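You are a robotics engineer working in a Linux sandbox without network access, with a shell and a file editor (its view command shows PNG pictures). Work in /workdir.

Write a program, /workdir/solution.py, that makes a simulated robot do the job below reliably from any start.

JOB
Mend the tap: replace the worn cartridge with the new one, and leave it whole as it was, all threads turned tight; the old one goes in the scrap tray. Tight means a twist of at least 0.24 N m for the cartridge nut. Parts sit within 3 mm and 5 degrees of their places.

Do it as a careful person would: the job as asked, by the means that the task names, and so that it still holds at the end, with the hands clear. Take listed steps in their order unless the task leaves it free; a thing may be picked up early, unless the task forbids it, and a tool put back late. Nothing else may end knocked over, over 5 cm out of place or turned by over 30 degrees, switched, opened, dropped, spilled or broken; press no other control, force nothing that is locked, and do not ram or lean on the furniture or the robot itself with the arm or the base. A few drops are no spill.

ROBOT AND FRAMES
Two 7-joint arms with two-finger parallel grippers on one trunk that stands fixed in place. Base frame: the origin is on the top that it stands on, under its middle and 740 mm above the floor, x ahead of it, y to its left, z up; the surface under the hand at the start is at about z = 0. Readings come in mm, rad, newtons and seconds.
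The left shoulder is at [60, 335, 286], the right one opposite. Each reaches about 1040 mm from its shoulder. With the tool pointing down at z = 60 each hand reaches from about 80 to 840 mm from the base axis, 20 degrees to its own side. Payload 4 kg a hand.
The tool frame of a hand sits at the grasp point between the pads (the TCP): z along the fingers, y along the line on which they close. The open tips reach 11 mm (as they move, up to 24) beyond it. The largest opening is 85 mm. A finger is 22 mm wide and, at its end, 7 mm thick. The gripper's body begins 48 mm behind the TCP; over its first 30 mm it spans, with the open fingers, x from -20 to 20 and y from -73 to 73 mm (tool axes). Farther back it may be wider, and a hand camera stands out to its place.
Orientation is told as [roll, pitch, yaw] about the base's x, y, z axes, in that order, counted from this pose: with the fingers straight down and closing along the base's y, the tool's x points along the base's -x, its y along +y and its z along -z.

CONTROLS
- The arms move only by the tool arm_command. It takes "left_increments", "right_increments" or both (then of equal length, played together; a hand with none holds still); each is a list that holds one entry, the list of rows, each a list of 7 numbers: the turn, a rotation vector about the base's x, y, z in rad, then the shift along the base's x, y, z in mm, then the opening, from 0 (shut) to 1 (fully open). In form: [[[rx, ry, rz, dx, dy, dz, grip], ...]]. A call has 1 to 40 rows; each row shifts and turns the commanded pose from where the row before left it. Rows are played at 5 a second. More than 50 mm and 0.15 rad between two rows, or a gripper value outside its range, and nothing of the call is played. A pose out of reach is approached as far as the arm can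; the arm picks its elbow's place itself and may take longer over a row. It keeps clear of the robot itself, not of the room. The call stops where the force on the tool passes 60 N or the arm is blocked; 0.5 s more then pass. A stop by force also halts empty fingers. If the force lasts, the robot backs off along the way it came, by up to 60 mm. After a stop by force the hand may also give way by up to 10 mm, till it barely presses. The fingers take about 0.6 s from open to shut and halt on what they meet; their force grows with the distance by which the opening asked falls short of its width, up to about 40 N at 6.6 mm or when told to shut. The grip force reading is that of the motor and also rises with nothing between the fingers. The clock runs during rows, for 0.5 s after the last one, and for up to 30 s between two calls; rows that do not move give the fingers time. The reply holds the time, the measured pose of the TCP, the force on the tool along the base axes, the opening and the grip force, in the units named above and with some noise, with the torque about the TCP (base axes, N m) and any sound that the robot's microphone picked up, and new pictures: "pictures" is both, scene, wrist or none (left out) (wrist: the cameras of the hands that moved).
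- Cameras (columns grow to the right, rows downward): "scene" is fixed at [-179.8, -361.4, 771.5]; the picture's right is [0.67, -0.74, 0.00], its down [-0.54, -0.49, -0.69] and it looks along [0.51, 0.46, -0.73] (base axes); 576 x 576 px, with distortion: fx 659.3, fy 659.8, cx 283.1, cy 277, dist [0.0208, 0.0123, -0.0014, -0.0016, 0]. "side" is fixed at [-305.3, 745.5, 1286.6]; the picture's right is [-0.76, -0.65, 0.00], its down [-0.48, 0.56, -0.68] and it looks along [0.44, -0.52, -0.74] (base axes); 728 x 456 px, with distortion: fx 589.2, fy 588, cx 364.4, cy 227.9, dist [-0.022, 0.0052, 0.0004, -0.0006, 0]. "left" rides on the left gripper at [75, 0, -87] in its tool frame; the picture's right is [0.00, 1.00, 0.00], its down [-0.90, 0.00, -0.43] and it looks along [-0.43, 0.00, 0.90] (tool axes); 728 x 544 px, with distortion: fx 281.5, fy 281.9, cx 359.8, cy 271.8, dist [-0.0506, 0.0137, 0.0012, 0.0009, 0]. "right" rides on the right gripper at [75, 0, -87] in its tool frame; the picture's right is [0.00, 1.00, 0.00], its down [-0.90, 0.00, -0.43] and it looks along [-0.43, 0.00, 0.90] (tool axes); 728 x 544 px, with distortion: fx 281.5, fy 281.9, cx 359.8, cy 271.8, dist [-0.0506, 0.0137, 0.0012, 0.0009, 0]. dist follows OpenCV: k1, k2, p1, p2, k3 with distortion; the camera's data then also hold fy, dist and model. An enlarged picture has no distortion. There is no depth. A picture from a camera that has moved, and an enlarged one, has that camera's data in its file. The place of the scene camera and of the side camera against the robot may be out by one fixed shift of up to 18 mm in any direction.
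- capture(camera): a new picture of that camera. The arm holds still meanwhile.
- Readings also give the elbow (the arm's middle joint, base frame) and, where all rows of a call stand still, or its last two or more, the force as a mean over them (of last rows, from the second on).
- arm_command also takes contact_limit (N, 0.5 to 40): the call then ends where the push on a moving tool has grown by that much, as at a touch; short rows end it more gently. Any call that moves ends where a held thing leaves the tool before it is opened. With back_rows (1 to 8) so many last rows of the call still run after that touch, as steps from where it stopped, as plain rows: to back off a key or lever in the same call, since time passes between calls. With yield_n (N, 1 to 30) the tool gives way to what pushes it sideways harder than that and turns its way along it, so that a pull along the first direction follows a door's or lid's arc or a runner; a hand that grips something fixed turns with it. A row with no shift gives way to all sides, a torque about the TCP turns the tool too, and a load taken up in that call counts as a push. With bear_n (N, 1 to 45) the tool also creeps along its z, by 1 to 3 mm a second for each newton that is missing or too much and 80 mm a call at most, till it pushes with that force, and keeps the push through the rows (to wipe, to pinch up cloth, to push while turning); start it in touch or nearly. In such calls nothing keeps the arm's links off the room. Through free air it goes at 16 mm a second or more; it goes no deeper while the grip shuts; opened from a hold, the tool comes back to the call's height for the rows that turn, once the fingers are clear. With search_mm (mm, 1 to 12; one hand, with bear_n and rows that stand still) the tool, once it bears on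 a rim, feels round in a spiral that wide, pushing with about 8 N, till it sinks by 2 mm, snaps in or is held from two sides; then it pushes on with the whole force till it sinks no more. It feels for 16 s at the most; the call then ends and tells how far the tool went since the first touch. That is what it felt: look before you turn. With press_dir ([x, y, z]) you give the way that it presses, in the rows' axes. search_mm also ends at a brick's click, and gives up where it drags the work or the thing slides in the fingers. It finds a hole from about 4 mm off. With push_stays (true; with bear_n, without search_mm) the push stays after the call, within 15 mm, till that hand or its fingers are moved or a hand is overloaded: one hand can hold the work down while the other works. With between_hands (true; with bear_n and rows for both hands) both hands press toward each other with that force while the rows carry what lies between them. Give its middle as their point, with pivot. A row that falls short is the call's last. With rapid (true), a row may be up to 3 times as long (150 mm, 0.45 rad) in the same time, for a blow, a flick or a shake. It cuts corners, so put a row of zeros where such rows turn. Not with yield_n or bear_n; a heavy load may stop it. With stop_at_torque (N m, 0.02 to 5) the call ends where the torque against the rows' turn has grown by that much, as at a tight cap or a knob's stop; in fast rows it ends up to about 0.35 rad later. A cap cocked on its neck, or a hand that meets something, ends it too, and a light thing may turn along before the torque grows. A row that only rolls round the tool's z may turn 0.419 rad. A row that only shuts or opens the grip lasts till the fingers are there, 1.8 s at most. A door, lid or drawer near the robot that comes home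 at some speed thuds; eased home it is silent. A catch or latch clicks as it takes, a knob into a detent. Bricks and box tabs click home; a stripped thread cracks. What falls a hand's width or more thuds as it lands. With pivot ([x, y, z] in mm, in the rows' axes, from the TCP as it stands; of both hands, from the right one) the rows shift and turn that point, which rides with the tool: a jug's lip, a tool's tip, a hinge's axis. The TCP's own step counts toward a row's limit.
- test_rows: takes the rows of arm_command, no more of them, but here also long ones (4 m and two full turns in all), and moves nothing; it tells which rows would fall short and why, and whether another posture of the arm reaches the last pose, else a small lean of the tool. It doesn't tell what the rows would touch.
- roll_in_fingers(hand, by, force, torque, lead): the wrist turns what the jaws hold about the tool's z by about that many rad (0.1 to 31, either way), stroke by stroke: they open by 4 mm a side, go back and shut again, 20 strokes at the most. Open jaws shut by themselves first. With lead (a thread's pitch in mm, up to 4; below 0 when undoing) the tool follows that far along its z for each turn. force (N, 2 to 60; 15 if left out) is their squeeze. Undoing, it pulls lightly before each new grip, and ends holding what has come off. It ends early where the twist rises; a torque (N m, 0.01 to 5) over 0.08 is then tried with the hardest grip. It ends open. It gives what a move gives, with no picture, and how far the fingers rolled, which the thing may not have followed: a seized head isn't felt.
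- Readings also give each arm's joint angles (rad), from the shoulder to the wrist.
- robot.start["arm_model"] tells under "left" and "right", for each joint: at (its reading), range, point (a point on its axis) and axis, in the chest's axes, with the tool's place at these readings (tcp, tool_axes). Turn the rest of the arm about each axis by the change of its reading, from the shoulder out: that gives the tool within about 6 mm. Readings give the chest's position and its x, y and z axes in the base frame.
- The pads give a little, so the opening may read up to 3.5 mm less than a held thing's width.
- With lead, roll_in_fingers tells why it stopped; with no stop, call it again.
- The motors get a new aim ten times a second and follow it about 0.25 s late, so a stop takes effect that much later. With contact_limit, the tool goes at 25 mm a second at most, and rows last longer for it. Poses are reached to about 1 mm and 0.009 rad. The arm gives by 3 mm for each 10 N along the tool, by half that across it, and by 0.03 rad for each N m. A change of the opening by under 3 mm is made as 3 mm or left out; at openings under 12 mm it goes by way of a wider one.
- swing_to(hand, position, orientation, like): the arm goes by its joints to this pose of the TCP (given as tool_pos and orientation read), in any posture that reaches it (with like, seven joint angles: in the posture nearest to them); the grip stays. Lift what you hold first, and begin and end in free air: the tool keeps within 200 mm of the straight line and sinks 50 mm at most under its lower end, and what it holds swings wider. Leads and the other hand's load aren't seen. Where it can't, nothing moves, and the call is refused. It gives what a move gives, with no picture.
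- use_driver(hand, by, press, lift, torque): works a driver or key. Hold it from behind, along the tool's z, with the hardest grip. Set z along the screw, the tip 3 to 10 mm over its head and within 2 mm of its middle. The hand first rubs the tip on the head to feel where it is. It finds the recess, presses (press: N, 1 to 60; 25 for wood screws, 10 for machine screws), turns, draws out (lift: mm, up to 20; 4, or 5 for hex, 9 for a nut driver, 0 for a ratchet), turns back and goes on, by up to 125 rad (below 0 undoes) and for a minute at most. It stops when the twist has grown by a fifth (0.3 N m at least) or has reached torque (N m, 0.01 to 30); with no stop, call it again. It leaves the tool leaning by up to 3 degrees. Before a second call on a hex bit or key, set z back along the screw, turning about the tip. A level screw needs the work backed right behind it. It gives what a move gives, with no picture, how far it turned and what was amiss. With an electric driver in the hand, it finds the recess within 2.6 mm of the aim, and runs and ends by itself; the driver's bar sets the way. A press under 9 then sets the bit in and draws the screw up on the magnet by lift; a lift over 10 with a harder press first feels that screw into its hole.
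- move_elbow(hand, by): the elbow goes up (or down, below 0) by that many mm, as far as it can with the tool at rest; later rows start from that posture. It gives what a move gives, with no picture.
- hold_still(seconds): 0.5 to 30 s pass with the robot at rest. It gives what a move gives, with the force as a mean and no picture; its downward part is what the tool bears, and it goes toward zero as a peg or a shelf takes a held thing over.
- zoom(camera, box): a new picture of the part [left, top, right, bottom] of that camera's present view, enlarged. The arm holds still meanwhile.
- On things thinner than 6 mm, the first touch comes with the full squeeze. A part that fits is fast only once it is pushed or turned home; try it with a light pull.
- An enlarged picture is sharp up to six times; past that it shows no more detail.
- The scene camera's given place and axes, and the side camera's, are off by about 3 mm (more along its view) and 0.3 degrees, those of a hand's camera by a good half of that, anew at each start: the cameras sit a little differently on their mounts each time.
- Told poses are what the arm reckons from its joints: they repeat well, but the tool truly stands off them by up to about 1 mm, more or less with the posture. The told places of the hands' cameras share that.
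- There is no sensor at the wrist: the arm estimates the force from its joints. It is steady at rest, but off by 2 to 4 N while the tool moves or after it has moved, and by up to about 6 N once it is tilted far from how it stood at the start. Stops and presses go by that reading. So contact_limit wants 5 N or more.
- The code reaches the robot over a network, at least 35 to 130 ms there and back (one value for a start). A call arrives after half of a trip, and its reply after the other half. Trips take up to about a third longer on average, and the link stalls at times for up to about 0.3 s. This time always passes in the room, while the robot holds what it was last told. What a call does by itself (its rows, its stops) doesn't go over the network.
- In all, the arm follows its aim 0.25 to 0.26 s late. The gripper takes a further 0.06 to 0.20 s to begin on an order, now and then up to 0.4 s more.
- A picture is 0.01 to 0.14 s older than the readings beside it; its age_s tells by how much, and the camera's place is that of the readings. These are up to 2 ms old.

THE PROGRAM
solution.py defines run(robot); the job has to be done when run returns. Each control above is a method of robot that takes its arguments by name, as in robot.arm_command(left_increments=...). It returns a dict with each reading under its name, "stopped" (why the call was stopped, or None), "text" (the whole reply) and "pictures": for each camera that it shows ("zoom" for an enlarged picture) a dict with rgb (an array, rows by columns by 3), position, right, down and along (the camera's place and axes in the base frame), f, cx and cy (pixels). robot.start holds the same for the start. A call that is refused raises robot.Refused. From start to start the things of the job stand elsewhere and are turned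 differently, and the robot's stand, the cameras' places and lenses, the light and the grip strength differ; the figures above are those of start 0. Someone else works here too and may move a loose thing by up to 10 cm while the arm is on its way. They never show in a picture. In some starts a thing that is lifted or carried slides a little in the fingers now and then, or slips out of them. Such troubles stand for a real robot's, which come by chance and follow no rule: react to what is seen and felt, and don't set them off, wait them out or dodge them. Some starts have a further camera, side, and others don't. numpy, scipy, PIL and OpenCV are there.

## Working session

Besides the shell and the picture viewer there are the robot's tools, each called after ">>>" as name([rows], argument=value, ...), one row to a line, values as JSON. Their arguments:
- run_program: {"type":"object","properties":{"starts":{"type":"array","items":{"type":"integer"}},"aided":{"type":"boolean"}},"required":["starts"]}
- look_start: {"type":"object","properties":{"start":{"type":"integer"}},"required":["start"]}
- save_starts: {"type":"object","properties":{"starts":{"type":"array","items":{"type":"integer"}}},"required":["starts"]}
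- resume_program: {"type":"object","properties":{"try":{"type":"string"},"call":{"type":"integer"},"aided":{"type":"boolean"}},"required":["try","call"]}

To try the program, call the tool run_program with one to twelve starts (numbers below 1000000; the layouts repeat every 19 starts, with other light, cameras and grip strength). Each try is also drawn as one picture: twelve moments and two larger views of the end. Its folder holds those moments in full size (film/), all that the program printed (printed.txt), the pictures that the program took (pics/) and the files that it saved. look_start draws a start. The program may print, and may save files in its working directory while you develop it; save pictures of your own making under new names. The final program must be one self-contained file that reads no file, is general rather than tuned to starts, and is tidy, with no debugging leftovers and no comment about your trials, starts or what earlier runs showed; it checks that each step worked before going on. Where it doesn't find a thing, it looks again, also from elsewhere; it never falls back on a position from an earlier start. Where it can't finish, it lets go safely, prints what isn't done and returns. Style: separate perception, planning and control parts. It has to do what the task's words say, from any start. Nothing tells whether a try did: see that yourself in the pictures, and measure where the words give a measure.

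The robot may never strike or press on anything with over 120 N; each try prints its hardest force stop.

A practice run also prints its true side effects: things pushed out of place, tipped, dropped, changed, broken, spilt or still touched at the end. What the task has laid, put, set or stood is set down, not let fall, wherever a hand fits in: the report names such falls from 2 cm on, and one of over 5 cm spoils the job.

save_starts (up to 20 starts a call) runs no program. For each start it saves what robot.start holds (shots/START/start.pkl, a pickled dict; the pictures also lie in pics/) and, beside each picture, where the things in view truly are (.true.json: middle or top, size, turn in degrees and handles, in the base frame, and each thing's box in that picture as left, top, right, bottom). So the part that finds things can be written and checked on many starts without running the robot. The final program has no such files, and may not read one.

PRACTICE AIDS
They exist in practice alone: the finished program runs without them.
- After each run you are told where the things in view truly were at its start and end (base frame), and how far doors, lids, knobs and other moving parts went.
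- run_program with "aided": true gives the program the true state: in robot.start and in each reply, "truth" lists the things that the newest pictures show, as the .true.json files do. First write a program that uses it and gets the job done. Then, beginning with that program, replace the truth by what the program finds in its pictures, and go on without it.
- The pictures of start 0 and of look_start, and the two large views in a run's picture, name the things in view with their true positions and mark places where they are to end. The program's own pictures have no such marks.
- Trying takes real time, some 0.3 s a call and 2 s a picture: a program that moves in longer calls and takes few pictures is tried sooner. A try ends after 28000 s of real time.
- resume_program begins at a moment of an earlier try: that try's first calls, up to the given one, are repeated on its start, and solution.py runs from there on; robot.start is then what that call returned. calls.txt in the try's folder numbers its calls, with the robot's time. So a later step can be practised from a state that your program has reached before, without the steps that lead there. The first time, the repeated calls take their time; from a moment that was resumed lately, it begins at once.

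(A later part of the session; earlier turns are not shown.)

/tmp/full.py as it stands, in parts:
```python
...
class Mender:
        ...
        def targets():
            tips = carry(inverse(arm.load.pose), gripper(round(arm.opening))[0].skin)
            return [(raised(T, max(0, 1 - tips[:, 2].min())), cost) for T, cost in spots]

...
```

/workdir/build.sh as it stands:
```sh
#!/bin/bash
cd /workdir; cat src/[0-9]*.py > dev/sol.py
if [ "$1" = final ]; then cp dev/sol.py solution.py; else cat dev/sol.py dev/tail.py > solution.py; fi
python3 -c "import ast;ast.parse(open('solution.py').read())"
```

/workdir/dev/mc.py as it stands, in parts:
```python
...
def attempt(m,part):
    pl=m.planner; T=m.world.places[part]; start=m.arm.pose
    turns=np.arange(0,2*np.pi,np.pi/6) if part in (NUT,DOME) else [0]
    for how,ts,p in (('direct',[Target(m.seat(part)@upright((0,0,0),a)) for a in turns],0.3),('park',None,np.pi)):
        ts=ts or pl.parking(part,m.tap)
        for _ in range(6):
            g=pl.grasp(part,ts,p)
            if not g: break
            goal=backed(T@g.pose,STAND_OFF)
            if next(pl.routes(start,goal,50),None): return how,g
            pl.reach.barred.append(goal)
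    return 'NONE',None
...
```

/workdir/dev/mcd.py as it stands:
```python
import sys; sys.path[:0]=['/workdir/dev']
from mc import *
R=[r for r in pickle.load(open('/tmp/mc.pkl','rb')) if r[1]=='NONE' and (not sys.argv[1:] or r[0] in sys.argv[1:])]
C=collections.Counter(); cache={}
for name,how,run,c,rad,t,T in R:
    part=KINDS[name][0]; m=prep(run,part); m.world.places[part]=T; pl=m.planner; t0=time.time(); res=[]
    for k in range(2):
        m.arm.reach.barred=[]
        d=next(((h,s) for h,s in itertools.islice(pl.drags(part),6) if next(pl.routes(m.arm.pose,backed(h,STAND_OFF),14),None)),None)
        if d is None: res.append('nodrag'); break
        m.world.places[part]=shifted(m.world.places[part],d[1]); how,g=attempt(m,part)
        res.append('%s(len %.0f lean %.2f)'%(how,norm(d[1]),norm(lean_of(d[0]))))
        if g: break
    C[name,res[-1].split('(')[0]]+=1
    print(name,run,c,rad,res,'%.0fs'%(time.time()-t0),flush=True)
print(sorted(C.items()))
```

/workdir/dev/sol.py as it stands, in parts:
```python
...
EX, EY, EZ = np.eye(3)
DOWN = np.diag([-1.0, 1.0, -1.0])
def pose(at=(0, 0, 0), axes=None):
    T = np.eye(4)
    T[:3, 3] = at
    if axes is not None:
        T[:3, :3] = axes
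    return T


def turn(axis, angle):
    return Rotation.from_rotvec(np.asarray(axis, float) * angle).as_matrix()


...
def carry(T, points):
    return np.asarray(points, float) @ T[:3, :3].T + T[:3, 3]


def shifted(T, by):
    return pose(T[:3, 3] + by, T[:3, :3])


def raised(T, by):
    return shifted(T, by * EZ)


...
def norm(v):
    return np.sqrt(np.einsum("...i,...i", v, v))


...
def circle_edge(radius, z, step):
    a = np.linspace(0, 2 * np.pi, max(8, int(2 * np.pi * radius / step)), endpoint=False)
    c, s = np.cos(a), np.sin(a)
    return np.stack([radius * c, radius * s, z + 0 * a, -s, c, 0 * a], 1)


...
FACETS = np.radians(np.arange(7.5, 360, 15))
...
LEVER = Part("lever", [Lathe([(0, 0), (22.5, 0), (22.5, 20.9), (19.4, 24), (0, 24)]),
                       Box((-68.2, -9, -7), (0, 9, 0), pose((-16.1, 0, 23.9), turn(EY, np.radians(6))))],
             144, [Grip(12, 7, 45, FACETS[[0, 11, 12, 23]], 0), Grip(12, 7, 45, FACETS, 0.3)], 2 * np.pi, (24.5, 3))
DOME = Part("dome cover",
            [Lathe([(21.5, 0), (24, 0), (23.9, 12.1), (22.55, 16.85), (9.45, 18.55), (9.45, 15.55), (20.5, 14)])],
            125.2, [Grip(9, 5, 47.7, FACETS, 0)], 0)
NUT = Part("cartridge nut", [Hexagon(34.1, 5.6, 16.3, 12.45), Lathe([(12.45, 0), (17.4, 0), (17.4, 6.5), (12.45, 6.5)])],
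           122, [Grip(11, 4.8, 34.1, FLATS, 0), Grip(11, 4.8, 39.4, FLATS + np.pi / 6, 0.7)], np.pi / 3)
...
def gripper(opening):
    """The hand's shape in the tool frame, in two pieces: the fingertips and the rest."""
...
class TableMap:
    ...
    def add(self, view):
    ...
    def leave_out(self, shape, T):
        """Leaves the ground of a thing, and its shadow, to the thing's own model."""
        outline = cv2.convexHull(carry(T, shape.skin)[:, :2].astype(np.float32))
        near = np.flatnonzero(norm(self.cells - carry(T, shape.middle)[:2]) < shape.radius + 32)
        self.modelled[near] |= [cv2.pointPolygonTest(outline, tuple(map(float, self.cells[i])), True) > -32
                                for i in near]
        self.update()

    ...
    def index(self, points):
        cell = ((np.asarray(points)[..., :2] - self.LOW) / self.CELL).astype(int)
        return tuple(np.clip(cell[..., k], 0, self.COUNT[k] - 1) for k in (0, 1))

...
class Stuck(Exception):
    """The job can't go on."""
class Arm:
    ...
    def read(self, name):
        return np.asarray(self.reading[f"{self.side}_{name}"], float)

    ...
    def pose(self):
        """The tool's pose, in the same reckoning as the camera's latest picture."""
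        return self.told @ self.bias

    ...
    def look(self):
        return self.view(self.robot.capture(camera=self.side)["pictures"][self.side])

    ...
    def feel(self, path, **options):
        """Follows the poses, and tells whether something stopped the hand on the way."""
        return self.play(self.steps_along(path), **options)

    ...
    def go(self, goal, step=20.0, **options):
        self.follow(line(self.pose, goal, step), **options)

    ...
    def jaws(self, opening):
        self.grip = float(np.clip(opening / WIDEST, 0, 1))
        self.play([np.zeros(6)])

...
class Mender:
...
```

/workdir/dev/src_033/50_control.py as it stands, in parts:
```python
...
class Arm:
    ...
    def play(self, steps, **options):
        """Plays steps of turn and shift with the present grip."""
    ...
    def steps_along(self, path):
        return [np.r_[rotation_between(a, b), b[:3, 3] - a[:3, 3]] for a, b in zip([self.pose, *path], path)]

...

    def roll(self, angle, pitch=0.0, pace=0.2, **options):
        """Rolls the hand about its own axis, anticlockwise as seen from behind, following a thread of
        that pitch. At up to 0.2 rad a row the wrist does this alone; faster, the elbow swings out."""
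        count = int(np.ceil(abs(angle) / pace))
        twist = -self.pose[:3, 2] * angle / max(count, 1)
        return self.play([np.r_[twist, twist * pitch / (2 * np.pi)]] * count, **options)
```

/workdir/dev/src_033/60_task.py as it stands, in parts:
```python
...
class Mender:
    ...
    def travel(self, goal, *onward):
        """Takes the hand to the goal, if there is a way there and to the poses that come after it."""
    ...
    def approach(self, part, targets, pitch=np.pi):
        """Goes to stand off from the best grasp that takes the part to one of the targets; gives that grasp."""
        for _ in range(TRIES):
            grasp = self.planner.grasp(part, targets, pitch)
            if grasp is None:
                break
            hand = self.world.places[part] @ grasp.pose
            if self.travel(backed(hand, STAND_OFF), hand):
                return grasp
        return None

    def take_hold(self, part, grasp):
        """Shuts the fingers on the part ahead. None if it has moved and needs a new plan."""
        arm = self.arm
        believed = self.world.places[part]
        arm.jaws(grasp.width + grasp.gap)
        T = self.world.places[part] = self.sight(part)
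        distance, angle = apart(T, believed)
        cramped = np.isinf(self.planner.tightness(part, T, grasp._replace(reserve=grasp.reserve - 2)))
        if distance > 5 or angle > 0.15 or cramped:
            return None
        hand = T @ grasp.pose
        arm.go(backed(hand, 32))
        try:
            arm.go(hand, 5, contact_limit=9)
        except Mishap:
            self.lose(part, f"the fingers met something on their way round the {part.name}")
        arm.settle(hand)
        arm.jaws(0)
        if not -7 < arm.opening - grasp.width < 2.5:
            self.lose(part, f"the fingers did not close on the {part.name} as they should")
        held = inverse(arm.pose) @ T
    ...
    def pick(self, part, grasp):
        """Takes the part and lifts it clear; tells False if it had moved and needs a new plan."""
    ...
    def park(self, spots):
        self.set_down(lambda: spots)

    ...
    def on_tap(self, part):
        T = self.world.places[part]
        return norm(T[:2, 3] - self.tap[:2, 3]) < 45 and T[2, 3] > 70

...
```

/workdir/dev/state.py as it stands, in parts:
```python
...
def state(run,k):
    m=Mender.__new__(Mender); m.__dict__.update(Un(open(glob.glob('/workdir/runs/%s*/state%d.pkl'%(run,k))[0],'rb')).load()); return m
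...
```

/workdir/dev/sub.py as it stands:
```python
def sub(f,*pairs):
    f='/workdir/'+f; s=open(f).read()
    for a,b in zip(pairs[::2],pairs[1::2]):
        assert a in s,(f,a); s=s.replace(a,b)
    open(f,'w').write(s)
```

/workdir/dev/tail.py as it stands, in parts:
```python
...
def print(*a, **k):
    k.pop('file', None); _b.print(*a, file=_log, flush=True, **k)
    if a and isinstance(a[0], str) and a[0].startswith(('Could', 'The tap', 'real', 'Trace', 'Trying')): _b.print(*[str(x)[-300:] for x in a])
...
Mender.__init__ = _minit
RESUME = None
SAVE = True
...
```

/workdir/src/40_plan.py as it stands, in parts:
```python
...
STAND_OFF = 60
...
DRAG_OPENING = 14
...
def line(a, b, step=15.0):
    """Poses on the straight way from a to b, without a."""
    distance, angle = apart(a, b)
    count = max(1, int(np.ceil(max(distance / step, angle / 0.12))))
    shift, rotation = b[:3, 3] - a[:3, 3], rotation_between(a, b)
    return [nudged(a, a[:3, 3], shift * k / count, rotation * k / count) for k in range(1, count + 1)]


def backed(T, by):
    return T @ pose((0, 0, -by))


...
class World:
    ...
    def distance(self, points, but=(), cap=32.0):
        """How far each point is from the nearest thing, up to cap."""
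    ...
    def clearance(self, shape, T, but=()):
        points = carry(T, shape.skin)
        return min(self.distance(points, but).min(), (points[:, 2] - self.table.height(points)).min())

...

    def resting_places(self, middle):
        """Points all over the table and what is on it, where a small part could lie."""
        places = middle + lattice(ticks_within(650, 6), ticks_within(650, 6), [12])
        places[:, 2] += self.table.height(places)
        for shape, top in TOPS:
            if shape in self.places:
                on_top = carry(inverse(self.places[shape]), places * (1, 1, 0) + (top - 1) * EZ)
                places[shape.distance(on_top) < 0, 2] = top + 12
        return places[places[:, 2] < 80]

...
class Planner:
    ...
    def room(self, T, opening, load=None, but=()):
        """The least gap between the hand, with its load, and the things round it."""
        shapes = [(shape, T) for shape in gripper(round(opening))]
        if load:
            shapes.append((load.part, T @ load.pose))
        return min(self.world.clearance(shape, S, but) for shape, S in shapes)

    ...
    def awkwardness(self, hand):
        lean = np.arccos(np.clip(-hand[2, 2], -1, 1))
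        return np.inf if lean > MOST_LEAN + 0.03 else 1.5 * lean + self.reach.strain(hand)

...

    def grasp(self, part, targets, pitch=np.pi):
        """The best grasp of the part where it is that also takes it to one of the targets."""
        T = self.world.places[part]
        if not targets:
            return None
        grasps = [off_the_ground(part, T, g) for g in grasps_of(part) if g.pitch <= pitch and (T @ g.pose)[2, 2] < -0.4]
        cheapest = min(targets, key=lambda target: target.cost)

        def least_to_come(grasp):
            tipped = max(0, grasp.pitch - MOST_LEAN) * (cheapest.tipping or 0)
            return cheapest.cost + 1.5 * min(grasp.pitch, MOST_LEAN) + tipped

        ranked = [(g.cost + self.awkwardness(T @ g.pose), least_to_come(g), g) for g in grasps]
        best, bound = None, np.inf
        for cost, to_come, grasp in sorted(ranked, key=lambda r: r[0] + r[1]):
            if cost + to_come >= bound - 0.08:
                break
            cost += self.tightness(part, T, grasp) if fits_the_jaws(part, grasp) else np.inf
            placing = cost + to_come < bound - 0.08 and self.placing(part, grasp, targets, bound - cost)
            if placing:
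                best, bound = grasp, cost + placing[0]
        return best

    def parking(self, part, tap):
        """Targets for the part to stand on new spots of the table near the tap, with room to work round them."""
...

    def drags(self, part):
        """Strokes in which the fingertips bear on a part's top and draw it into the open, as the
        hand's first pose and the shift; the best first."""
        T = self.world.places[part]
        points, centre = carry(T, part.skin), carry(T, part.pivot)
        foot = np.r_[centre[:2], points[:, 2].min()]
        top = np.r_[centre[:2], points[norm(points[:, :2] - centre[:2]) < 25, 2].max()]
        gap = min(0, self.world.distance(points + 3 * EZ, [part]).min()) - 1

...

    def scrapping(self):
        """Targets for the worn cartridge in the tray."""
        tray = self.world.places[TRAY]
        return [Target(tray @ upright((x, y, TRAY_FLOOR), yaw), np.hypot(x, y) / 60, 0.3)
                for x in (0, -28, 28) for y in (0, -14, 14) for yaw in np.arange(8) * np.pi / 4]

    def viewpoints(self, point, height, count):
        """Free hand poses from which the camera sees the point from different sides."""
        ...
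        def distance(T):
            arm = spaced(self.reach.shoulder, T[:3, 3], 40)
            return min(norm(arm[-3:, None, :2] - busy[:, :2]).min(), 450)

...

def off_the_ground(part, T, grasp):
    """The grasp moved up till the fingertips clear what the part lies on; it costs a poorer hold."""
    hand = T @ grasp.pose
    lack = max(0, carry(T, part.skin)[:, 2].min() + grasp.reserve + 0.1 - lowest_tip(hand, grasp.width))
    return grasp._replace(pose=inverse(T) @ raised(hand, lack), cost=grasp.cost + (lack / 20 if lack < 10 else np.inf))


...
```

```bash
cd /workdir; python3 - <<'EOF'
import sys,re; sys.path.insert(0,'dev')
from sub import sub
s=open('src/40_plan.py').read()
a=s.index('    def drags(self, part):'); b=s.index('    def scrapping(self):')
s=s[:a]+'''    def drags(self, part, targets):
        """Strokes, as the hand's first pose and its shift, in which the fingertips bear on a part
        and draw it to where it can be taken to one of the targets."""
        T = self.world.places[part]

        def free(a, b):
            return (np.isfinite(self.awkwardness(b))
                    and all(self.room(S, DRAG_OPENING, None, [part]) > 3 for S in line(a, b)))

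        hands = [hand for hand in touches(part, T) if free(hand, backed(hand, STAND_OFF)) and free(hand, hand)]
        hands.sort(key=self.awkwardness)
        for length in (60, 30, 100):
            shifts = [length * turn(EZ, a)[:, 0] for a in np.arange(16) * np.pi / 8]
            shifts.sort(key=lambda shift: -self.world.clearance(part, shifted(T, shift + 25 * EZ), [part]))
            for shift in (shift for shift in shifts if self.world.slides(part, shift)):
                hand = next((hand for hand in hands if free(hand, shifted(hand, shift))), None)
                if hand is not None and self.grasp(part, shifted(T, 0.75 * shift), targets):
                    yield hand, shift

'''+s[b:]
open('src/40_plan.py','w').write(s)
sub('src/40_plan.py',
'''    def grasp(self, part, targets, pitch=np.pi):
        """The best grasp of the part where it is that also takes it to one of the targets."""
        T = self.world.places[part]
''','''    def grasp(self, part, T, targets, pitch=np.pi):
        """The best grasp of the part at pose T that also takes it to one of the targets."""
''',
'''    def resting_places(self, middle):
''','''    def slides(self, part, shift):
        """Whether the part can slide by the shift without meeting anything or going over an edge."""
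        T = self.places[part]
        level = carry(T, part.skin)[:, 2].min()
        under = carry(T, part.pivot) * (1, 1, 0) + shift + circle_edge(18, level - 3, 14)[:, :3]
        gaps = [self.clearance(part, S, [part]) for S in line(raised(T, 3), shifted(T, shift + 3 * EZ), 8)]
        return min(gaps) > -1 and (level < 10 or self.distance(under, [part]).max() < 0)

    def resting_places(self, middle):
''',
'''def off_the_ground(part, T, grasp):
''','''def touches(part, T):
    """The poses in which the hand has its fingertips on top of the part, over its pivot."""
    points, centre = carry(T, part.skin), carry(T, part.pivot)
    top = np.r_[centre[:2], points[norm(points[:, :2] - centre[:2]) < 25, 2].max()]
    for spin, pitch in itertools.product(FACETS, np.radians(np.arange(-60, 61, 20))):
        axes = turn(EZ, spin) @ turn(EY, pitch) @ DOWN
        tips = gripper(DRAG_OPENING)[0].skin @ axes.T
        yield pose(top - tips[tips[:, 2] < tips[:, 2].min() + 0.5].mean(0), axes)


def off_the_ground(part, T, grasp):
''')
sub('src/60_task.py',
'''            grasp = self.planner.grasp(part, targets, pitch)
''','''            grasp = self.planner.grasp(part, self.world.places[part], targets, pitch)
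''',
'''        if grasp is None:
            raise Stuck(f"there is no way to take hold of the {part.name}")
        if self.pick(part, grasp):
            self.park(spots)
        return False
''','''        if grasp is None:
            self.make_room(part, spots)
        elif self.pick(part, grasp):
            self.park(spots)
        return False

    def make_room(self, part, spots):
        """For a part that can't be taken where it lies: maps the table round it more fully, and
        if that shows no way either, drags the part into the open."""
        arm, T = self.arm, self.world.places[part]
        for goal in self.planner.viewpoints(T[:3, 3] * (1, 1, 0), 270, 4):
            if self.travel(goal):
                self.world.table.add(arm.look())
        self.world.table.leave_out(part, T)
        if self.approach(part, spots):
            return
        arm.jaws(DRAG_OPENING)
        for hand, shift in () if self.on_tap(part) else self.planner.drags(part, spots):
            if self.travel(backed(hand, STAND_OFF), hand, shifted(hand, shift)):
                self.lost[part] = carry(shifted(self.world.places.pop(part), shift), part.pivot)
                arm.go(backed(hand, 10))
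                arm.feel(line(arm.pose, hand, 2) + line(hand, raised(hand, -12), 2), contact_limit=7)
                arm.feel(line(arm.pose, shifted(arm.pose, shift), 4), contact_limit=20)
                arm.go(backed(arm.pose, STAND_OFF))
                return
        raise Stuck(f"there is no way to take hold of the {part.name}")
''')
sub('dev/mc.py','pl.grasp(part,ts,p)','pl.grasp(part,T,ts,p)')
sub('dev/mcd.py','pl.drags(part)','pl.drags(part,pl.parking(part,m.tap))')
EOF
./build.sh; export OMP_NUM_THREADS=1; timeout 570 python3 dev/mcd.py LEVER0 NUT0 NUT180 DOME0 DOME180 LEVER180
```

```text
NUT0 029_start11 [250.0, 24.0] 521 ['nodrag'] 0s
NUT0 029_start14 [-98.0, 2.0] 231 ['park(len 60 lean 0.35)'] 2s
NUT0 029_start31 [124.0, -133.0] 574 ['direct(len 60 lean 0.35)'] 1s
NUT0 030_start26 [223.0, 36.0] 506 ['nodrag'] 0s
NUT0 030_start28 [250.0, 25.0] 640 ['nodrag'] 0s
NUT180 029_start14 [-47.0, 8.0] 276 ['park(len 60 lean 1.05)'] 1s
NUT180 029_start31 [-99.0, 47.0] 660 ['park(len 60 lean 0.35)'] 2s
NUT180 029_start31 [-138.0, 146.0] 753 ['NONE(len 30 lean 0.70)', 'nodrag'] 16s
NUT180 030_start26 [50.0, -29.0] 386 ['nodrag'] 1s
NUT180 030_start27 [301.0, 194.0] 621 ['nodrag'] 0s
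NUT180 030_start27 [47.0, -8.0] 419 ['nodrag'] 1s
NUT180 031_start39 [53.0, -19.0] 535 ['nodrag'] 1s
NUT180 031_start40 [87.0, 132.0] 681 ['park(len 60 lean 0.00)'] 4s
NUT180 031_start48 [53.0, -20.0] 616 ['nodrag'] 1s
DOME0 029_start18 [50.0, -22.0] 386 ['nodrag'] 1s
DOME0 029_start31 [179.0, -21.0] 697 ['NONE(len 60 lean 1.05)', 'nodrag'] 9s
DOME0 029_start31 [-111.0, 10.0] 621 ['direct(len 60 lean 0.35)'] 1s
DOME0 031_start41 [120.0, -35.0] 454 ['direct(len 60 lean 0.35)'] 2s
DOME180 029_start14 [238.0, -64.0] 569 ['park(len 60 lean 0.70)'] 5s
DOME180 029_start23 [71.0, -51.0] 371 ['nodrag'] 1s
DOME180 029_start31 [241.0, 78.0] 815 ['nodrag'] 0s
DOME180 030_start27 [41.0, -36.0] 394 ['nodrag'] 1s
DOME180 030_start15 [128.0, 2.0] 445 ['park(len 100 lean 0.00)'] 12s
DOME180 031_start39 [71.0, -51.0] 521 ['nodrag'] 1s
DOME180 031_start41 [123.0, 69.0] 438 ['park(len 60 lean 0.00)'] 5s
DOME180 031_start48 [-3.0, 226.0] 819 ['NONE(len 60 lean 0.70)', 'park(len 60 lean 0.70)'] 16s
DOME180 031_start48 [71.0, -51.0] 599 ['nodrag'] 1s
DOME180 031_start48 [6.0, 69.0] 675 ['park(len 60 lean 0.00)'] 6s
LEVER0 029_start22 [-171.0, 31.0] 157 ['park(len 60 lean 0.70)'] 1s
LEVER0 029_start11 [12.0, -63.0] 398 ['direct(len 60 lean 0.00)'] 2s
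LEVER0 029_start18 [29.0, -76.0] 388 ['direct(len 60 lean 0.00)'] 2s
LEVER0 029_start23 [80.0, -24.0] 397 ['direct(len 60 lean 0.70)'] 2s
LEVER0 029_start31 [-148.0, -7.0] 600 ['direct(len 60 lean 0.70)'] 1s
LEVER0 030_start27 [63.0, -45.0] 379 ['nodrag'] 1s
LEVER0 030_start15 [132.0, -60.0] 482 ['nodrag'] 7s
LEVER0 030_start28 [12.0, -63.0] 549 ['direct(len 60 lean 0.00)'] 2s
LEVER0 030_start24 [133.0, -59.0] 542 ['nodrag'] 1s
LEVER0 031_start38 [-112.0, -142.0] 479 ['direct(len 60 lean 0.00)'] 2s
LEVER0 031_start39 [80.0, -24.0] 548 ['nodrag'] 1s
LEVER0 031_start41 [-196.0, -147.0] 273 ['direct(len 60 lean 0.00)'] 1s
LEVER0 031_start41 [145.0, 67.0] 461 ['direct(len 60 lean 0.00)'] 1s
LEVER0 031_start41 [111.0, 189.0] 435 ['park(len 60 lean 0.70)'] 1s
LEVER0 031_start44 [-109.0, 126.0] 169 ['direct(len 60 lean 0.35)'] 1s
LEVER0 031_start48 [-77.0, 179.0] 753 ['direct(len 60 lean 0.35)'] 1s
LEVER0 031_start48 [80.0, -24.0] 627 ['nodrag'] 1s
LEVER0 031_start48 [-130.0, 190.0] 754 ['nodrag'] 3s
LEVER180 029_start14 [78.0, -8.0] 400 ['nodrag'] 2s
LEVER180 029_start23 [4.0, -74.0] 308 ['park(len 60 lean 0.00)'] 6s
LEVER180 029_start31 [-94.0, 209.0] 820 ['NONE(len 60 lean 0.70)', 'nodrag'] 27s
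LEVER180 029_start31 [30.0, 182.0] 820 ['park(len 60 lean 0.70)'] 2s
LEVER180 030_start26 [-98.0, 72.0] 208 ['park(len 60 lean 0.35)'] 3s
LEVER180 030_start27 [122.0, -56.0] 357 ['park(len 60 lean 0.70)'] 3s
LEVER180 031_start41 [58.0, -22.0] 392 ['nodrag'] 1s
LEVER180 031_start41 [4.0, 143.0] 321 ['park(len 60 lean 0.35)'] 2s
LEVER180 031_start44 [55.0, -11.0] 381 ['nodrag'] 1s
LEVER180 031_start48 [61.0, 49.0] 681 ['park(len 30 lean 0.00)'] 7s
[(('DOME0', 'direct'), 2), (('DOME0', 'nodrag'), 2), (('DOME180', 'nodrag'), 5), (('DOME180', 'park'), 5), (('LEVER0', 'direct'), 10), (('LEVER0', 'nodrag'), 6), (('LEVER0', 'park'), 2), (('LEVER180', 'nodrag'), 4), (('LEVER180', 'park'), 6), (('NUT0', 'direct'), 1), (('NUT0', 'nodrag'), 3), (('NUT0', 'park'), 1), (('NUT180', 'nodrag'), 6), (('NUT180', 'park'), 3)]
```

```bash
cd /workdir; ls -d runs/032*; grep "== step" runs/032_start51*/log.txt; cat >> dev/tail.py <<'EOF'
FORCE_DRAG = False
_ap = Mender.approach; _forced = {}
def _app(self, part, targets, pitch=np.pi):
    if FORCE_DRAG and not self.on_tap(part) and _forced.get(part, 0) < 3:
        _forced[part] = _forced.get(part, 0) + 1; return None
    return _ap(self, part, targets, pitch)
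Mender.approach = _app
EOF
sed -i "s|^RESUME = None|RESUME = ('/workdir/runs/032_start51', 5)|; s/^FORCE_DRAG = False/FORCE_DRAG = True/" dev/tail.py; ./build.sh
```

```text
runs/032_start39
runs/032_start41
runs/032_start45
runs/032_start46
runs/032_start50
runs/032_start51
runs/032_start52
== step 0 done (find the tap, the tray and the new cartridge) call 42 t=50
== step 1 done (take off the lever) call 64 t=79
== step 2 done (take off the dome cover) call 86 t=109
== step 3 done (unscrew the nut) call 148 t=219
== step 4 done (put the worn cartridge in the scrap tray) call 170 t=244
== step 5 done (put in the new cartridge) call 193 t=275
== step 6 done (screw the nut tight) call 263 t=398
== step 7 done (push on the dome cover) call 293 t=440
== step 8 done (push on the lever) call 317 t=470
```

>>> resume_program(try="032_start51", call=193)

```text
start 51: the program ran to its end; ended at 764 s after 271 calls; force stops 0; side effects: none; picture: runs/033_start51/film.png
truly, at the start (base frame, mm): new cartridge middle [448.0, -128.0, 34.0], turned 133.0 degrees; dome cover middle [320.0, 120.0, 134.0], turned -90.0 degrees; tap lever middle [289.0, 120.0, 160.0], turned -90.0 degrees; scrap top [171.0, -95.0, 4.0], turned -68.0 degrees; scrap tray middle [171.0, -95.0, 15.0], turned -68.0 degrees; leaflet middle [578.0, 324.0, 133.0], turned -81.0 degrees
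truly, at the end (base frame, mm): new cartridge middle [320.0, 120.0, 121.0], turned -88.0 degrees; dome cover middle [320.0, 120.0, 134.0], turned 179.0 degrees; tap lever middle [289.0, 120.0, 160.0], turned -90.0 degrees; worn cartridge middle [171.0, -96.0, 38.0], turned -109.0 degrees; scrap top [171.0, -95.0, 4.0], turned -68.0 degrees; leaflet middle [578.0, 324.0, 133.0], turned -81.0 degrees; scrap tray middle [171.0, -95.0, 15.0], turned -68.0 degrees
The tap is mended.
real 700s cpu 43s calls 166 mem 283 MB
```

```bash
cd /workdir; grep -n -A7 -B3 "contact_limit': 20" runs/033_start51/log.txt | cut -c1-190; grep -n "anyhow" runs/033_start51/log.txt; python3 - <<'EOF'
import sys; sys.path.insert(0,'dev')
from state import *
m=state('032_start51',5)
for p in (NUT,DOME,LEVER): print(p.name, m.world.places[p][:3,3])
EOF
```

```text
8-    t300 l arm_ {} (419.51 300.74 100.23|y142.6 t0.0) w13.9 F[-0.4  0.   1.1] q[ 0.46  0.47  0.51  2.1  -0.37  0.66  0.95]  
9-    t301 l arm_ {} (419.91 299.74 51.03|y142.5 t0.3) w13.9 F[-0.2 -0.5  0.5] q[ 0.38  0.58  0.41  2.15 -0.47  0.5   1.04]  
10-    t304 l arm_ {'contact_limit': 7} (419.21 300.54 41.53|y142.5 t0.3) w13.9 F[1.4 0.1 1.4] q[ 0.35  0.6   0.38  2.15 -0.48  0.48  1.06] stopped in row 8 (left hand): the force on the too
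11:    t307 l arm_ {'contact_limit': 20} (441.21 356.14 41.23|y142.5 t0.3) w13.9 F[ 0.6 -0.2  1.5] q[ 0.19  0.62  0.37  2.08 -0.45  0.52  1.17]  
12-    t308 l arm_ {} (441.71 356.34 101.33|y142.6 t0.0) w13.9 F[-0.6 -0.3  0.3] q[ 0.27  0.5   0.46  2.03 -0.34  0.69  1.06]  
13-    t310 l arm_ {} (441.81 356.34 101.13|y142.5 t0.0) w85.0 F[-0.3 -0.4  0.6] q[ 0.27  0.5   0.46  2.03 -0.34  0.69  1.06]  
14-    t313 l arm_ {} (441.67 355.38 145.53|y68.7 t0.0) w85.0 F[ 0.1 -0.4  0.9] q[ 0.08  0.39  0.2   1.97 -0.1   0.8   2.11]  
15-    t317 l arm_ {} (443.06 355.44 144.66|y-176.8 t0.3) w85.0 F[ 0.9 -0.5  0.4] q[ 0.46  0.45  0.72  1.99 -0.39  0.84  0.42]  
16-    t322 l arm_ {} (443.33 355.81 145.30|y-39.4 t0.1) w85.0 F[ 0.9 -0.1  0.1] q[ 0.79  0.73  1.36  1.99 -0.81  1.12 -1.53]  
17-  #1 anyhow NUT (450.85 382.56 10.70|y52.4 t70.1) s=0.26  [4.1s]
18-    t328 l move {'by': 300} (441.66 356.07 145.03|y-39.5 t0.1) w85.0 F[0.7 0.2 0.4] q[ 0.32  0.41  0.52  1.98 -0.27  0.82 -2.1 ]  ['left hand out of reach, approached as far as the arm ca
--
105-    t516 l arm_ {} (340.56 540.76 102.15|y-142.3 t0.0) w13.9 F[ 0.8 -0.8  0. ] q[-0.59  0.42  0.07  2.12 -0.05  0.61  0.04]  
106-    t517 l arm_ {} (340.36 540.75 52.65|y-142.7 t0.1) w13.9 F[1.  0.1 1.6] q[-0.61  0.54  0.05  2.16 -0.06  0.44  0.06]  
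107-    t520 l arm_ {'contact_limit': 7} (339.26 541.26 43.36|y-142.2 t0.3) w13.9 F[1.6 0.2 1.3] q[-0.61  0.56  0.05  2.18 -0.07  0.4   0.06] stopped in row 8 (left hand): the force on the t
108:    t523 l arm_ {'contact_limit': 20} (399.36 540.36 43.06|y-142.2 t0.3) w13.9 F[1.6 0.4 1.1] q[-0.51  0.62  0.07  2.02 -0.08  0.5  -0.02]  
109-    t524 l arm_ {} (398.96 539.76 103.96|y-142.2 t0.4) w13.9 F[ 1.6 -0.8  0.9] q[-0.49  0.49  0.09  1.97 -0.07  0.68 -0.04]  
110-    t526 l arm_ {} (399.06 539.76 103.56|y-142.2 t0.4) w85.0 F[ 1.3 -1.1  0.8] q[-0.49  0.49  0.09  1.97 -0.07  0.68 -0.04]  
111-    t531 l arm_ {} (397.77 539.62 144.75|y96.7 t0.3) w85.0 F[ 1.5 -0.4  0.2] q[-0.87  0.46 -0.44  1.91  0.27  0.83  1.75]  
112-    t535 l arm_ {} (402.56 540.89 145.12|y-148.7 t0.3) w85.0 F[ 1.3 -0.2 -0.3] q[-0.5   0.42  0.08  1.9  -0.05  0.82  0.07]  
113-    t539 l arm_ {} (400.51 541.03 144.99|y-10.9 t0.0) w85.0 F[ 0.9 -0.1 -0.4] q[-0.06  0.48  0.7   1.93 -0.4   0.88 -1.99]  
114-  #9 anyhow DOME (365.75 546.58 23.76|y-14.9 t91.2) s=0.11  [1.9s]
115-    t550 l arm_ {} (384.71 203.31 330.48|y88.9 t0.6) w85.0 F[ 0.5 -0.8  1.2] q[ 0.29  0.09 -0.08  1.69  0.    1.35  1.22]  
--
160-    t647 l arm_ {} (380.21 379.98 108.55|y-172.6 t0.3) w13.5 F[ 1.  -0.8  0.3] q[-0.21  0.36 -0.07  2.19  0.04  0.59 -0.01]  
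161-    t648 l arm_ {} (379.81 379.28 59.15|y-172.1 t0.0) w13.5 F[ 1.9 -0.6 -0.1] q[-0.18  0.49 -0.04  2.24  0.05  0.41 -0.04]  
162-    t650 l arm_ {'contact_limit': 7} (378.91 380.17 49.05|y-172.6 t0.1) w13.5 F[ 2.3 -0.2  0.6] q[-0.18  0.52 -0.04  2.25  0.06  0.37 -0.03] stopped in row 9 (left hand): the force on th
163:    t654 l arm_ {'contact_limit': 20} (421.91 423.57 49.25|y-172.6 t0.1) w13.5 F[ 0.8 -1.2 -0.1] q[-0.29  0.58 -0.05  2.09  0.07  0.47  0.06]  
164-    t655 l arm_ {} (421.81 423.47 109.35|y-172.6 t0.0) w13.5 F[ 0.9 -0.9 -0.4] q[-0.3   0.44 -0.06  2.04  0.05  0.66  0.07]  
165-    t657 l arm_ {} (422.01 423.58 109.15|y-172.5 t0.2) w85.0 F[ 0.8 -0.7  0.1] q[-0.31  0.44 -0.07  2.04  0.04  0.66  0.09]  
166-    t661 l arm_ {} (421.33 420.66 144.85|y56.1 t0.0) w85.0 F[ 1.7 -0.4  0. ] q[-0.74  0.46 -0.66  1.98  0.37  0.82  2.04]  
167-    t666 l arm_ {} (423.98 420.32 144.80|y-166.5 t0.0) w85.0 F[2.  0.2 1.6] q[-0.27  0.37 -0.03  1.99  0.01  0.78 -0.  ]  
168-    t670 l arm_ {} (423.27 421.67 145.63|y-51.6 t0.0) w85.0 F[ 1.8 -0.4  0.4] q[ 0.09  0.39  0.46  2.   -0.24  0.8  -1.74]  
169-  #16 anyhow LEVER (460.18 447.47 71.66|y30.3 t114.5) s=0.23  [18.7s]
170-    t698 l arm_ {} (349.90 156.27 329.78|y49.6 t0.4) w85.0 F[ 1.5 -0.7  1.4] q[ 0.34  0.07 -0.21  1.71  0.02  1.35  1.72]  
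17:  #1 anyhow NUT (450.85 382.56 10.70|y52.4 t70.1) s=0.26  [4.1s]
26:  #2 anyhow NUT (419.23 301.57 0.72|y-150.1 t0.2) s=0.69  [0.8s]
114:  #9 anyhow DOME (365.75 546.58 23.76|y-14.9 t91.2) s=0.11  [1.9s]
122:  #10 anyhow DOME (342.52 540.08 0.51|y-179.9 t0.4) s=0.65  [0.5s]
169:  #16 anyhow LEVER (460.18 447.47 71.66|y30.3 t114.5) s=0.23  [18.7s]
177:  #17 anyhow LEVER (378.93 380.00 -0.35|y30.2 t1.1) s=0.64  [1.5s]
cartridge nut [419.25 300.42  -0.  ]
dome cover [339.55 540.51  -0.  ]
lever [379.38 379.7   -0.  ]
```

```bash
cd /workdir; python3 - <<'EOF'
import sys,re; sys.path.insert(0,'dev')
from sub import sub
sub('src/60_task.py',
'''                arm.go(backed(hand, 10))
                arm.feel(line(arm.pose, hand, 2) + line(hand, raised(hand, -12), 2), contact_limit=7)
                arm.feel(line(arm.pose, shifted(arm.pose, shift), 4), contact_limit=20)
                arm.go(backed(arm.pose, STAND_OFF))
''','''                arm.go(backed(hand, 10))
                arm.feel(line(arm.pose, hand, 2) + line(hand, raised(hand, -12), 2), contact_limit=7)
                arm.drag(shift)
                arm.go(backed(arm.pose, STAND_OFF))
''')
sub('src/50_control.py',
'''    def roll(self, angle''','''    def drag(self, shift):
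        """Moves sideways while bearing down lightly on what the fingertips touch."""
        steps = self.steps_along(line(self.pose, shifted(self.pose, shift), 4))
        self.play([np.zeros(6)] * 6 + steps, bear_n=8, press_dir=[0, 0, -1])

    def roll(self, angle''')
EOF
./build.sh
```

```text
(no output)
```

>>> resume_program(try="032_start51", call=193)

```text
start 51: the program ran to its end; ended at 630 s after 213 calls; force stops 0; side effects: none; picture: runs/034_start51/film.png
truly, at the start (base frame, mm): new cartridge middle [448.0, -128.0, 34.0], turned 133.0 degrees; dome cover middle [320.0, 120.0, 134.0], turned -90.0 degrees; tap lever middle [289.0, 120.0, 160.0], turned -90.0 degrees; scrap top [171.0, -95.0, 4.0], turned -68.0 degrees; scrap tray middle [171.0, -95.0, 15.0], turned -68.0 degrees; leaflet middle [578.0, 324.0, 133.0], turned -81.0 degrees
truly, at the end (base frame, mm): new cartridge middle [320.0, 120.0, 121.0], turned -88.0 degrees; cartridge nut middle [320.0, 120.0, 130.0], turned 68.0 degrees; dome cover middle [320.0, 120.0, 134.0], turned 89.0 degrees; tap lever middle [289.0, 120.0, 160.0], turned -90.0 degrees; worn cartridge middle [171.0, -96.0, 38.0], turned -109.0 degrees; scrap top [171.0, -95.0, 4.0], turned -68.0 degrees; leaflet middle [578.0, 324.0, 133.0], turned -81.0 degrees; scrap tray middle [171.0, -95.0, 15.0], turned -68.0 degrees
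The tap is mended.
real 504s cpu 18s calls 144 mem 237 MB
```

```bash
cd /workdir; grep -n -A2 -B1 "bear_n" runs/034_start51/log.txt | cut -c1-250; grep -n "anyhow" runs/034_start51/log.txt
```

```text
10-    t303 l arm_ {'contact_limit': 7} (419.42 299.98 41.79|y142.4 t0.3) w13.9 F[ 0.2 -0.4  2.9] q[ 0.35  0.6   0.37  2.14 -0.47  0.48  1.04] stopped in row 7 (left hand): the force on the tool changed by as much as was asked; the commanded p 
11:    t308 l arm_ {'bear_n': 8, 'press_dir': [0, 0, -1]} (442.22 354.88 41.29|y142.4 t0.2) w13.9 F[ 0.8 -1.8  9.2] q[ 0.18  0.63  0.36  2.07 -0.43  0.52  1.15]  
12-    t310 l arm_ {} (441.52 355.88 97.79|y142.4 t0.2) w13.9 F[ 1.9  0.2 -0.3] q[ 0.24  0.5   0.43  2.03 -0.34  0.68  1.06]  
13-    t311 l arm_ {} (441.52 355.88 97.59|y142.4 t0.2) w85.0 F[ 1.7  0.5 -0.5] q[ 0.24  0.5   0.43  2.03 -0.34  0.68  1.06]  
--
98-    t480 l arm_ {'contact_limit': 7} (340.20 539.79 43.37|y-142.6 t0.1) w13.9 F[1.5 0.1 0.5] q[-0.38  0.58  0.36  2.19 -0.47  0.45  0.46] stopped in row 8 (left hand): the force on the tool changed by as much as was asked; the commanded p 
99:    t484 l arm_ {'bear_n': 8, 'press_dir': [0, 0, -1]} (400.00 540.49 43.17|y-142.6 t0.0) w14.5 F[-2.6 -0.9  8.3] q[-0.28  0.64  0.39  2.02 -0.46  0.56  0.34]  
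100-    t486 l arm_ {} (399.70 539.99 100.78|y-142.6 t0.3) w13.9 F[ 1.1 -1.   0. ] q[-0.21  0.52  0.47  1.98 -0.36  0.71  0.26]  
101-    t487 l arm_ {} (399.60 539.99 100.38|y-142.6 t0.3) w85.0 F[ 0.6 -0.9 -0.1] q[-0.22  0.52  0.47  1.98 -0.36  0.71  0.26]  
--
146-    t573 l arm_ {'contact_limit': 7} (379.75 379.88 49.14|y-172.8 t0.0) w13.5 F[2.  0.4 1.6] q[ 0.17  0.54  0.43  2.26 -0.55  0.44  0.59] stopped in row 9 (left hand): the force on the tool changed by as much as was asked; the commanded p 
147:    t578 l arm_ {'bear_n': 8, 'press_dir': [0, 0, -1]} (423.15 422.28 48.94|y-172.8 t0.2) w13.5 F[ 0.8 -0.9  8.4] q[ 0.07  0.61  0.45  2.1  -0.51  0.54  0.63]  
148-    t580 l arm_ {} (423.15 423.48 105.84|y-172.8 t0.0) w13.5 F[ 0.9 -0.1  0.4] q[ 0.14  0.48  0.55  2.05 -0.39  0.7   0.52]  
149-    t581 l arm_ {} (423.25 423.48 105.84|y-172.8 t0.0) w85.0 F[0.8 0.1 0.3] q[ 0.14  0.48  0.55  2.05 -0.39  0.7   0.52]  
17:  #1 anyhow NUT (441.34 354.36 0.75|y-150.1 t0.2) s=0.66  [0.8s]
105:  #8 anyhow DOME (383.08 543.09 0.55|y-89.5 t0.4) s=0.64  [0.6s]
153:  #14 anyhow LEVER (422.63 421.47 0.08|y30.2 t0.3) s=0.63  [1.7s]
```

```bash
cd /workdir; sed -i "s|^RESUME = .*|RESUME = None|; s/^FORCE_DRAG = True/FORCE_DRAG = False/" dev/tail.py; ./build.sh; df -h /workdir | tail -1; du -sh runs
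```

```text
/dev/vda        252G   19G   63G  23% /
17G	runs
```

>>> run_program(starts=[50,53,54,55,56,57,58])

```text
start 50: the program ran to its end; ended at 595 s after 384 calls; force stops 0; side effects: none; picture: runs/035_start50/film.png
truly, at the start (base frame, mm): new cartridge middle [262.0, 59.0, 34.0], turned 15.0 degrees; dome cover middle [270.0, 270.0, 134.0], turned -90.0 degrees; tap lever middle [239.0, 270.0, 160.0], turned -90.0 degrees; scrap top [2.0, 151.0, 4.0], turned -55.0 degrees; leaflet middle [557.0, 454.0, 133.0], turned -105.0 degrees
truly, at the end (base frame, mm): new cartridge middle [270.0, 270.0, 121.0], turned -89.0 degrees; dome cover middle [270.0, 270.0, 134.0], turned -92.0 degrees; tap lever middle [239.0, 271.0, 160.0], turned -91.0 degrees; worn cartridge middle [4.0, 152.0, 38.0], turned -54.0 degrees; scrap top [2.0, 151.0, 4.0], turned -55.0 degrees; leaflet middle [557.0, 454.0, 133.0], turned -105.0 degrees; scrap tray middle [2.0, 151.0, 15.0], turned -55.0 degrees
Trying again: the new cartridge is not where it was.
Trying again: the new cartridge has slipped out of the fingers.
The tap is mended.
real 915s cpu 43s calls 264 mem 450 MB

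start 53: the program ran to its end; ended at 515 s after 356 calls; force stops 0; side effects: none; picture: runs/035_start53/film.png
truly, at the start (base frame, mm): new cartridge middle [230.0, -42.0, 34.0], turned 134.0 degrees; dome cover middle [320.0, 120.0, 134.0], turned -90.0 degrees; tap lever middle [289.0, 120.0, 160.0], turned -90.0 degrees; scrap top [112.0, -113.0, 4.0], turned -75.0 degrees; leaflet middle [581.0, 312.0, 133.0], turned -93.0 degrees
truly, at the end (base frame, mm): new cartridge middle [320.0, 120.0, 121.0], turned -90.0 degrees; cartridge nut middle [320.0, 120.0, 130.0], turned -113.0 degrees; dome cover middle [320.0, 120.0, 134.0], turned -91.0 degrees; tap lever middle [289.0, 121.0, 160.0], turned -91.0 degrees; worn cartridge middle [116.0, -113.0, 38.0], turned -116.0 degrees; scrap top [112.0, -113.0, 4.0], turned -75.0 degrees; leaflet middle [581.0, 312.0, 133.0], turned -93.0 degrees; scrap tray middle [112.0, -113.0, 15.0], turned -75.0 degrees
Trying again: the new cartridge is not in its seat.
The tap is mended.
real 831s cpu 33s calls 264 mem 454 MB

start 54: the program ran to its end; ended at 531 s after 352 calls; force stops 0; side effects: none; picture: runs/035_start54/film.png
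truly, at the start (base frame, mm): new cartridge middle [318.0, -118.0, 34.0], turned 51.0 degrees; dome cover middle [320.0, 20.0, 134.0], turned -90.0 degrees; tap lever middle [289.0, 20.0, 160.0], turned -90.0 degrees; scrap top [89.0, -145.0, 4.0], turned -90.0 degrees; leaflet middle [615.0, 228.0, 133.0], turned -101.0 degrees
truly, at the end (base frame, mm): new cartridge middle [320.0, 20.0, 121.0], turned -92.0 degrees; dome cover middle [320.0, 20.0, 134.0], turned -97.0 degrees; tap lever middle [289.0, 20.0, 160.0], turned -90.0 degrees; worn cartridge middle [87.0, -145.0, 38.0], turned -137.0 degrees; scrap top [89.0, -145.0, 4.0], turned -90.0 degrees; scrap tray middle [89.0, -145.0, 15.0], turned -90.0 degrees; leaflet middle [615.0, 228.0, 133.0], turned -101.0 degrees
Trying again: the lever has slipped out of the fingers.
The tap is mended.
real 827s cpu 32s calls 253 mem 450 MB

start 55: the program ran to its end; ended at 540 s after 347 calls; force stops 0; side effects: none; picture: runs/035_start55/film.png
truly, at the start (base frame, mm): new cartridge middle [441.0, -120.0, 34.0], turned -93.0 degrees; dome cover middle [320.0, -80.0, 134.0], turned -90.0 degrees; tap lever middle [289.0, -80.0, 160.0], turned -90.0 degrees; scrap top [181.0, -165.0, 4.0], turned -88.0 degrees; scrap tray middle [181.0, -165.0, 15.0], turned -88.0 degrees; leaflet middle [616.0, 118.0, 133.0], turned -84.0 degrees
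truly, at the end (base frame, mm): new cartridge middle [320.0, -80.0, 121.0], turned -92.0 degrees; dome cover middle [320.0, -80.0, 134.0], turned -91.0 degrees; tap lever middle [289.0, -80.0, 160.0], turned -90.0 degrees; worn cartridge middle [183.0, -167.0, 38.0], turned -134.0 degrees; scrap top [182.0, -165.0, 4.0], turned -88.0 degrees; scrap tray middle [182.0, -165.0, 15.0], turned -88.0 degrees; leaflet middle [616.0, 118.0, 133.0], turned -84.0 degrees
Trying again: the new cartridge can't be put there as it is held.
The tap is mended.
real 849s cpu 34s calls 254 mem 476 MB

start 56: the program ran to its end; ended at 487 s after 324 calls; force stops 0; side effects: none; picture: runs/035_start56/film.png
truly, at the start (base frame, mm): new cartridge middle [327.0, -347.0, 34.0], turned 169.0 degrees; dome cover middle [354.0, -184.0, 134.0], turned -45.0 degrees; tap lever middle [331.0, -206.0, 160.0], turned -45.0 degrees; scrap top [238.0, -447.0, 4.0], turned -6.0 degrees; leaflet middle [382.0, 136.0, 133.0], turned -35.0 degrees; scrap tray middle [238.0, -447.0, 15.0], turned -6.0 degrees; pine offcut middle [848.0, -198.0, 10.0], turned -46.0 degrees
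truly, at the end (base frame, mm): new cartridge middle [353.0, -184.0, 121.0], turned -44.0 degrees; dome cover middle [354.0, -184.0, 134.0], turned -35.0 degrees; tap lever middle [331.0, -206.0, 160.0], turned -45.0 degrees; worn cartridge middle [240.0, -449.0, 38.0], turned -95.0 degrees; scrap top [238.0, -447.0, 4.0], turned -6.0 degrees; leaflet middle [382.0, 136.0, 133.0], turned -35.0 degrees; scrap tray middle [238.0, -447.0, 15.0], turned -6.0 degrees
The tap is mended.
real 769s cpu 32s calls 237 mem 479 MB

start 57: the program ran to its end; ended at 483 s after 328 calls; force stops 0; side effects: none; picture: runs/035_start57/film.png
truly, at the start (base frame, mm): new cartridge middle [424.0, -115.0, 34.0], turned 140.0 degrees; dome cover middle [320.0, 20.0, 134.0], turned -90.0 degrees; tap lever middle [289.0, 20.0, 160.0], turned -90.0 degrees; scrap top [146.0, -55.0, 4.0], turned -48.0 degrees
truly, at the end (base frame, mm): new cartridge middle [320.0, 20.0, 121.0], turned -88.0 degrees; dome cover middle [320.0, 20.0, 134.0], turned -91.0 degrees; tap lever middle [289.0, 20.0, 160.0], turned -89.0 degrees; worn cartridge middle [147.0, -56.0, 38.0], turned -96.0 degrees; scrap top [146.0, -55.0, 4.0], turned -48.0 degrees; scrap tray middle [146.0, -55.0, 15.0], turned -48.0 degrees; leaflet middle [658.0, 216.0, 133.0], turned -86.0 degrees
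The tap is mended.
real 776s cpu 31s calls 241 mem 461 MB

start 58: the program ran to its end; ended at 482 s after 321 calls; force stops 0; side effects: none; picture: runs/035_start58/film.png
truly, at the start (base frame, mm): new cartridge middle [299.0, -90.0, 34.0], turned -72.0 degrees; dome cover middle [320.0, 120.0, 134.0], turned -90.0 degrees; tap lever middle [289.0, 120.0, 160.0], turned -90.0 degrees; scrap top [179.0, 18.0, 4.0], turned -92.0 degrees; scrap tray middle [179.0, 18.0, 15.0], turned -92.0 degrees; leaflet middle [585.0, 349.0, 133.0], turned -90.0 degrees
truly, at the end (base frame, mm): new cartridge middle [320.0, 120.0, 121.0], turned -92.0 degrees; dome cover middle [320.0, 120.0, 134.0], turned -90.0 degrees; tap lever middle [289.0, 121.0, 160.0], turned -92.0 degrees; worn cartridge middle [179.0, 18.0, 38.0], turned -90.0 degrees; scrap top [179.0, 18.0, 4.0], turned -92.0 degrees; scrap tray middle [179.0, 18.0, 15.0], turned -92.0 degrees; leaflet middle [585.0, 349.0, 133.0], turned -90.0 degrees
The tap is mended.
real 759s cpu 29s calls 235 mem 449 MB
```

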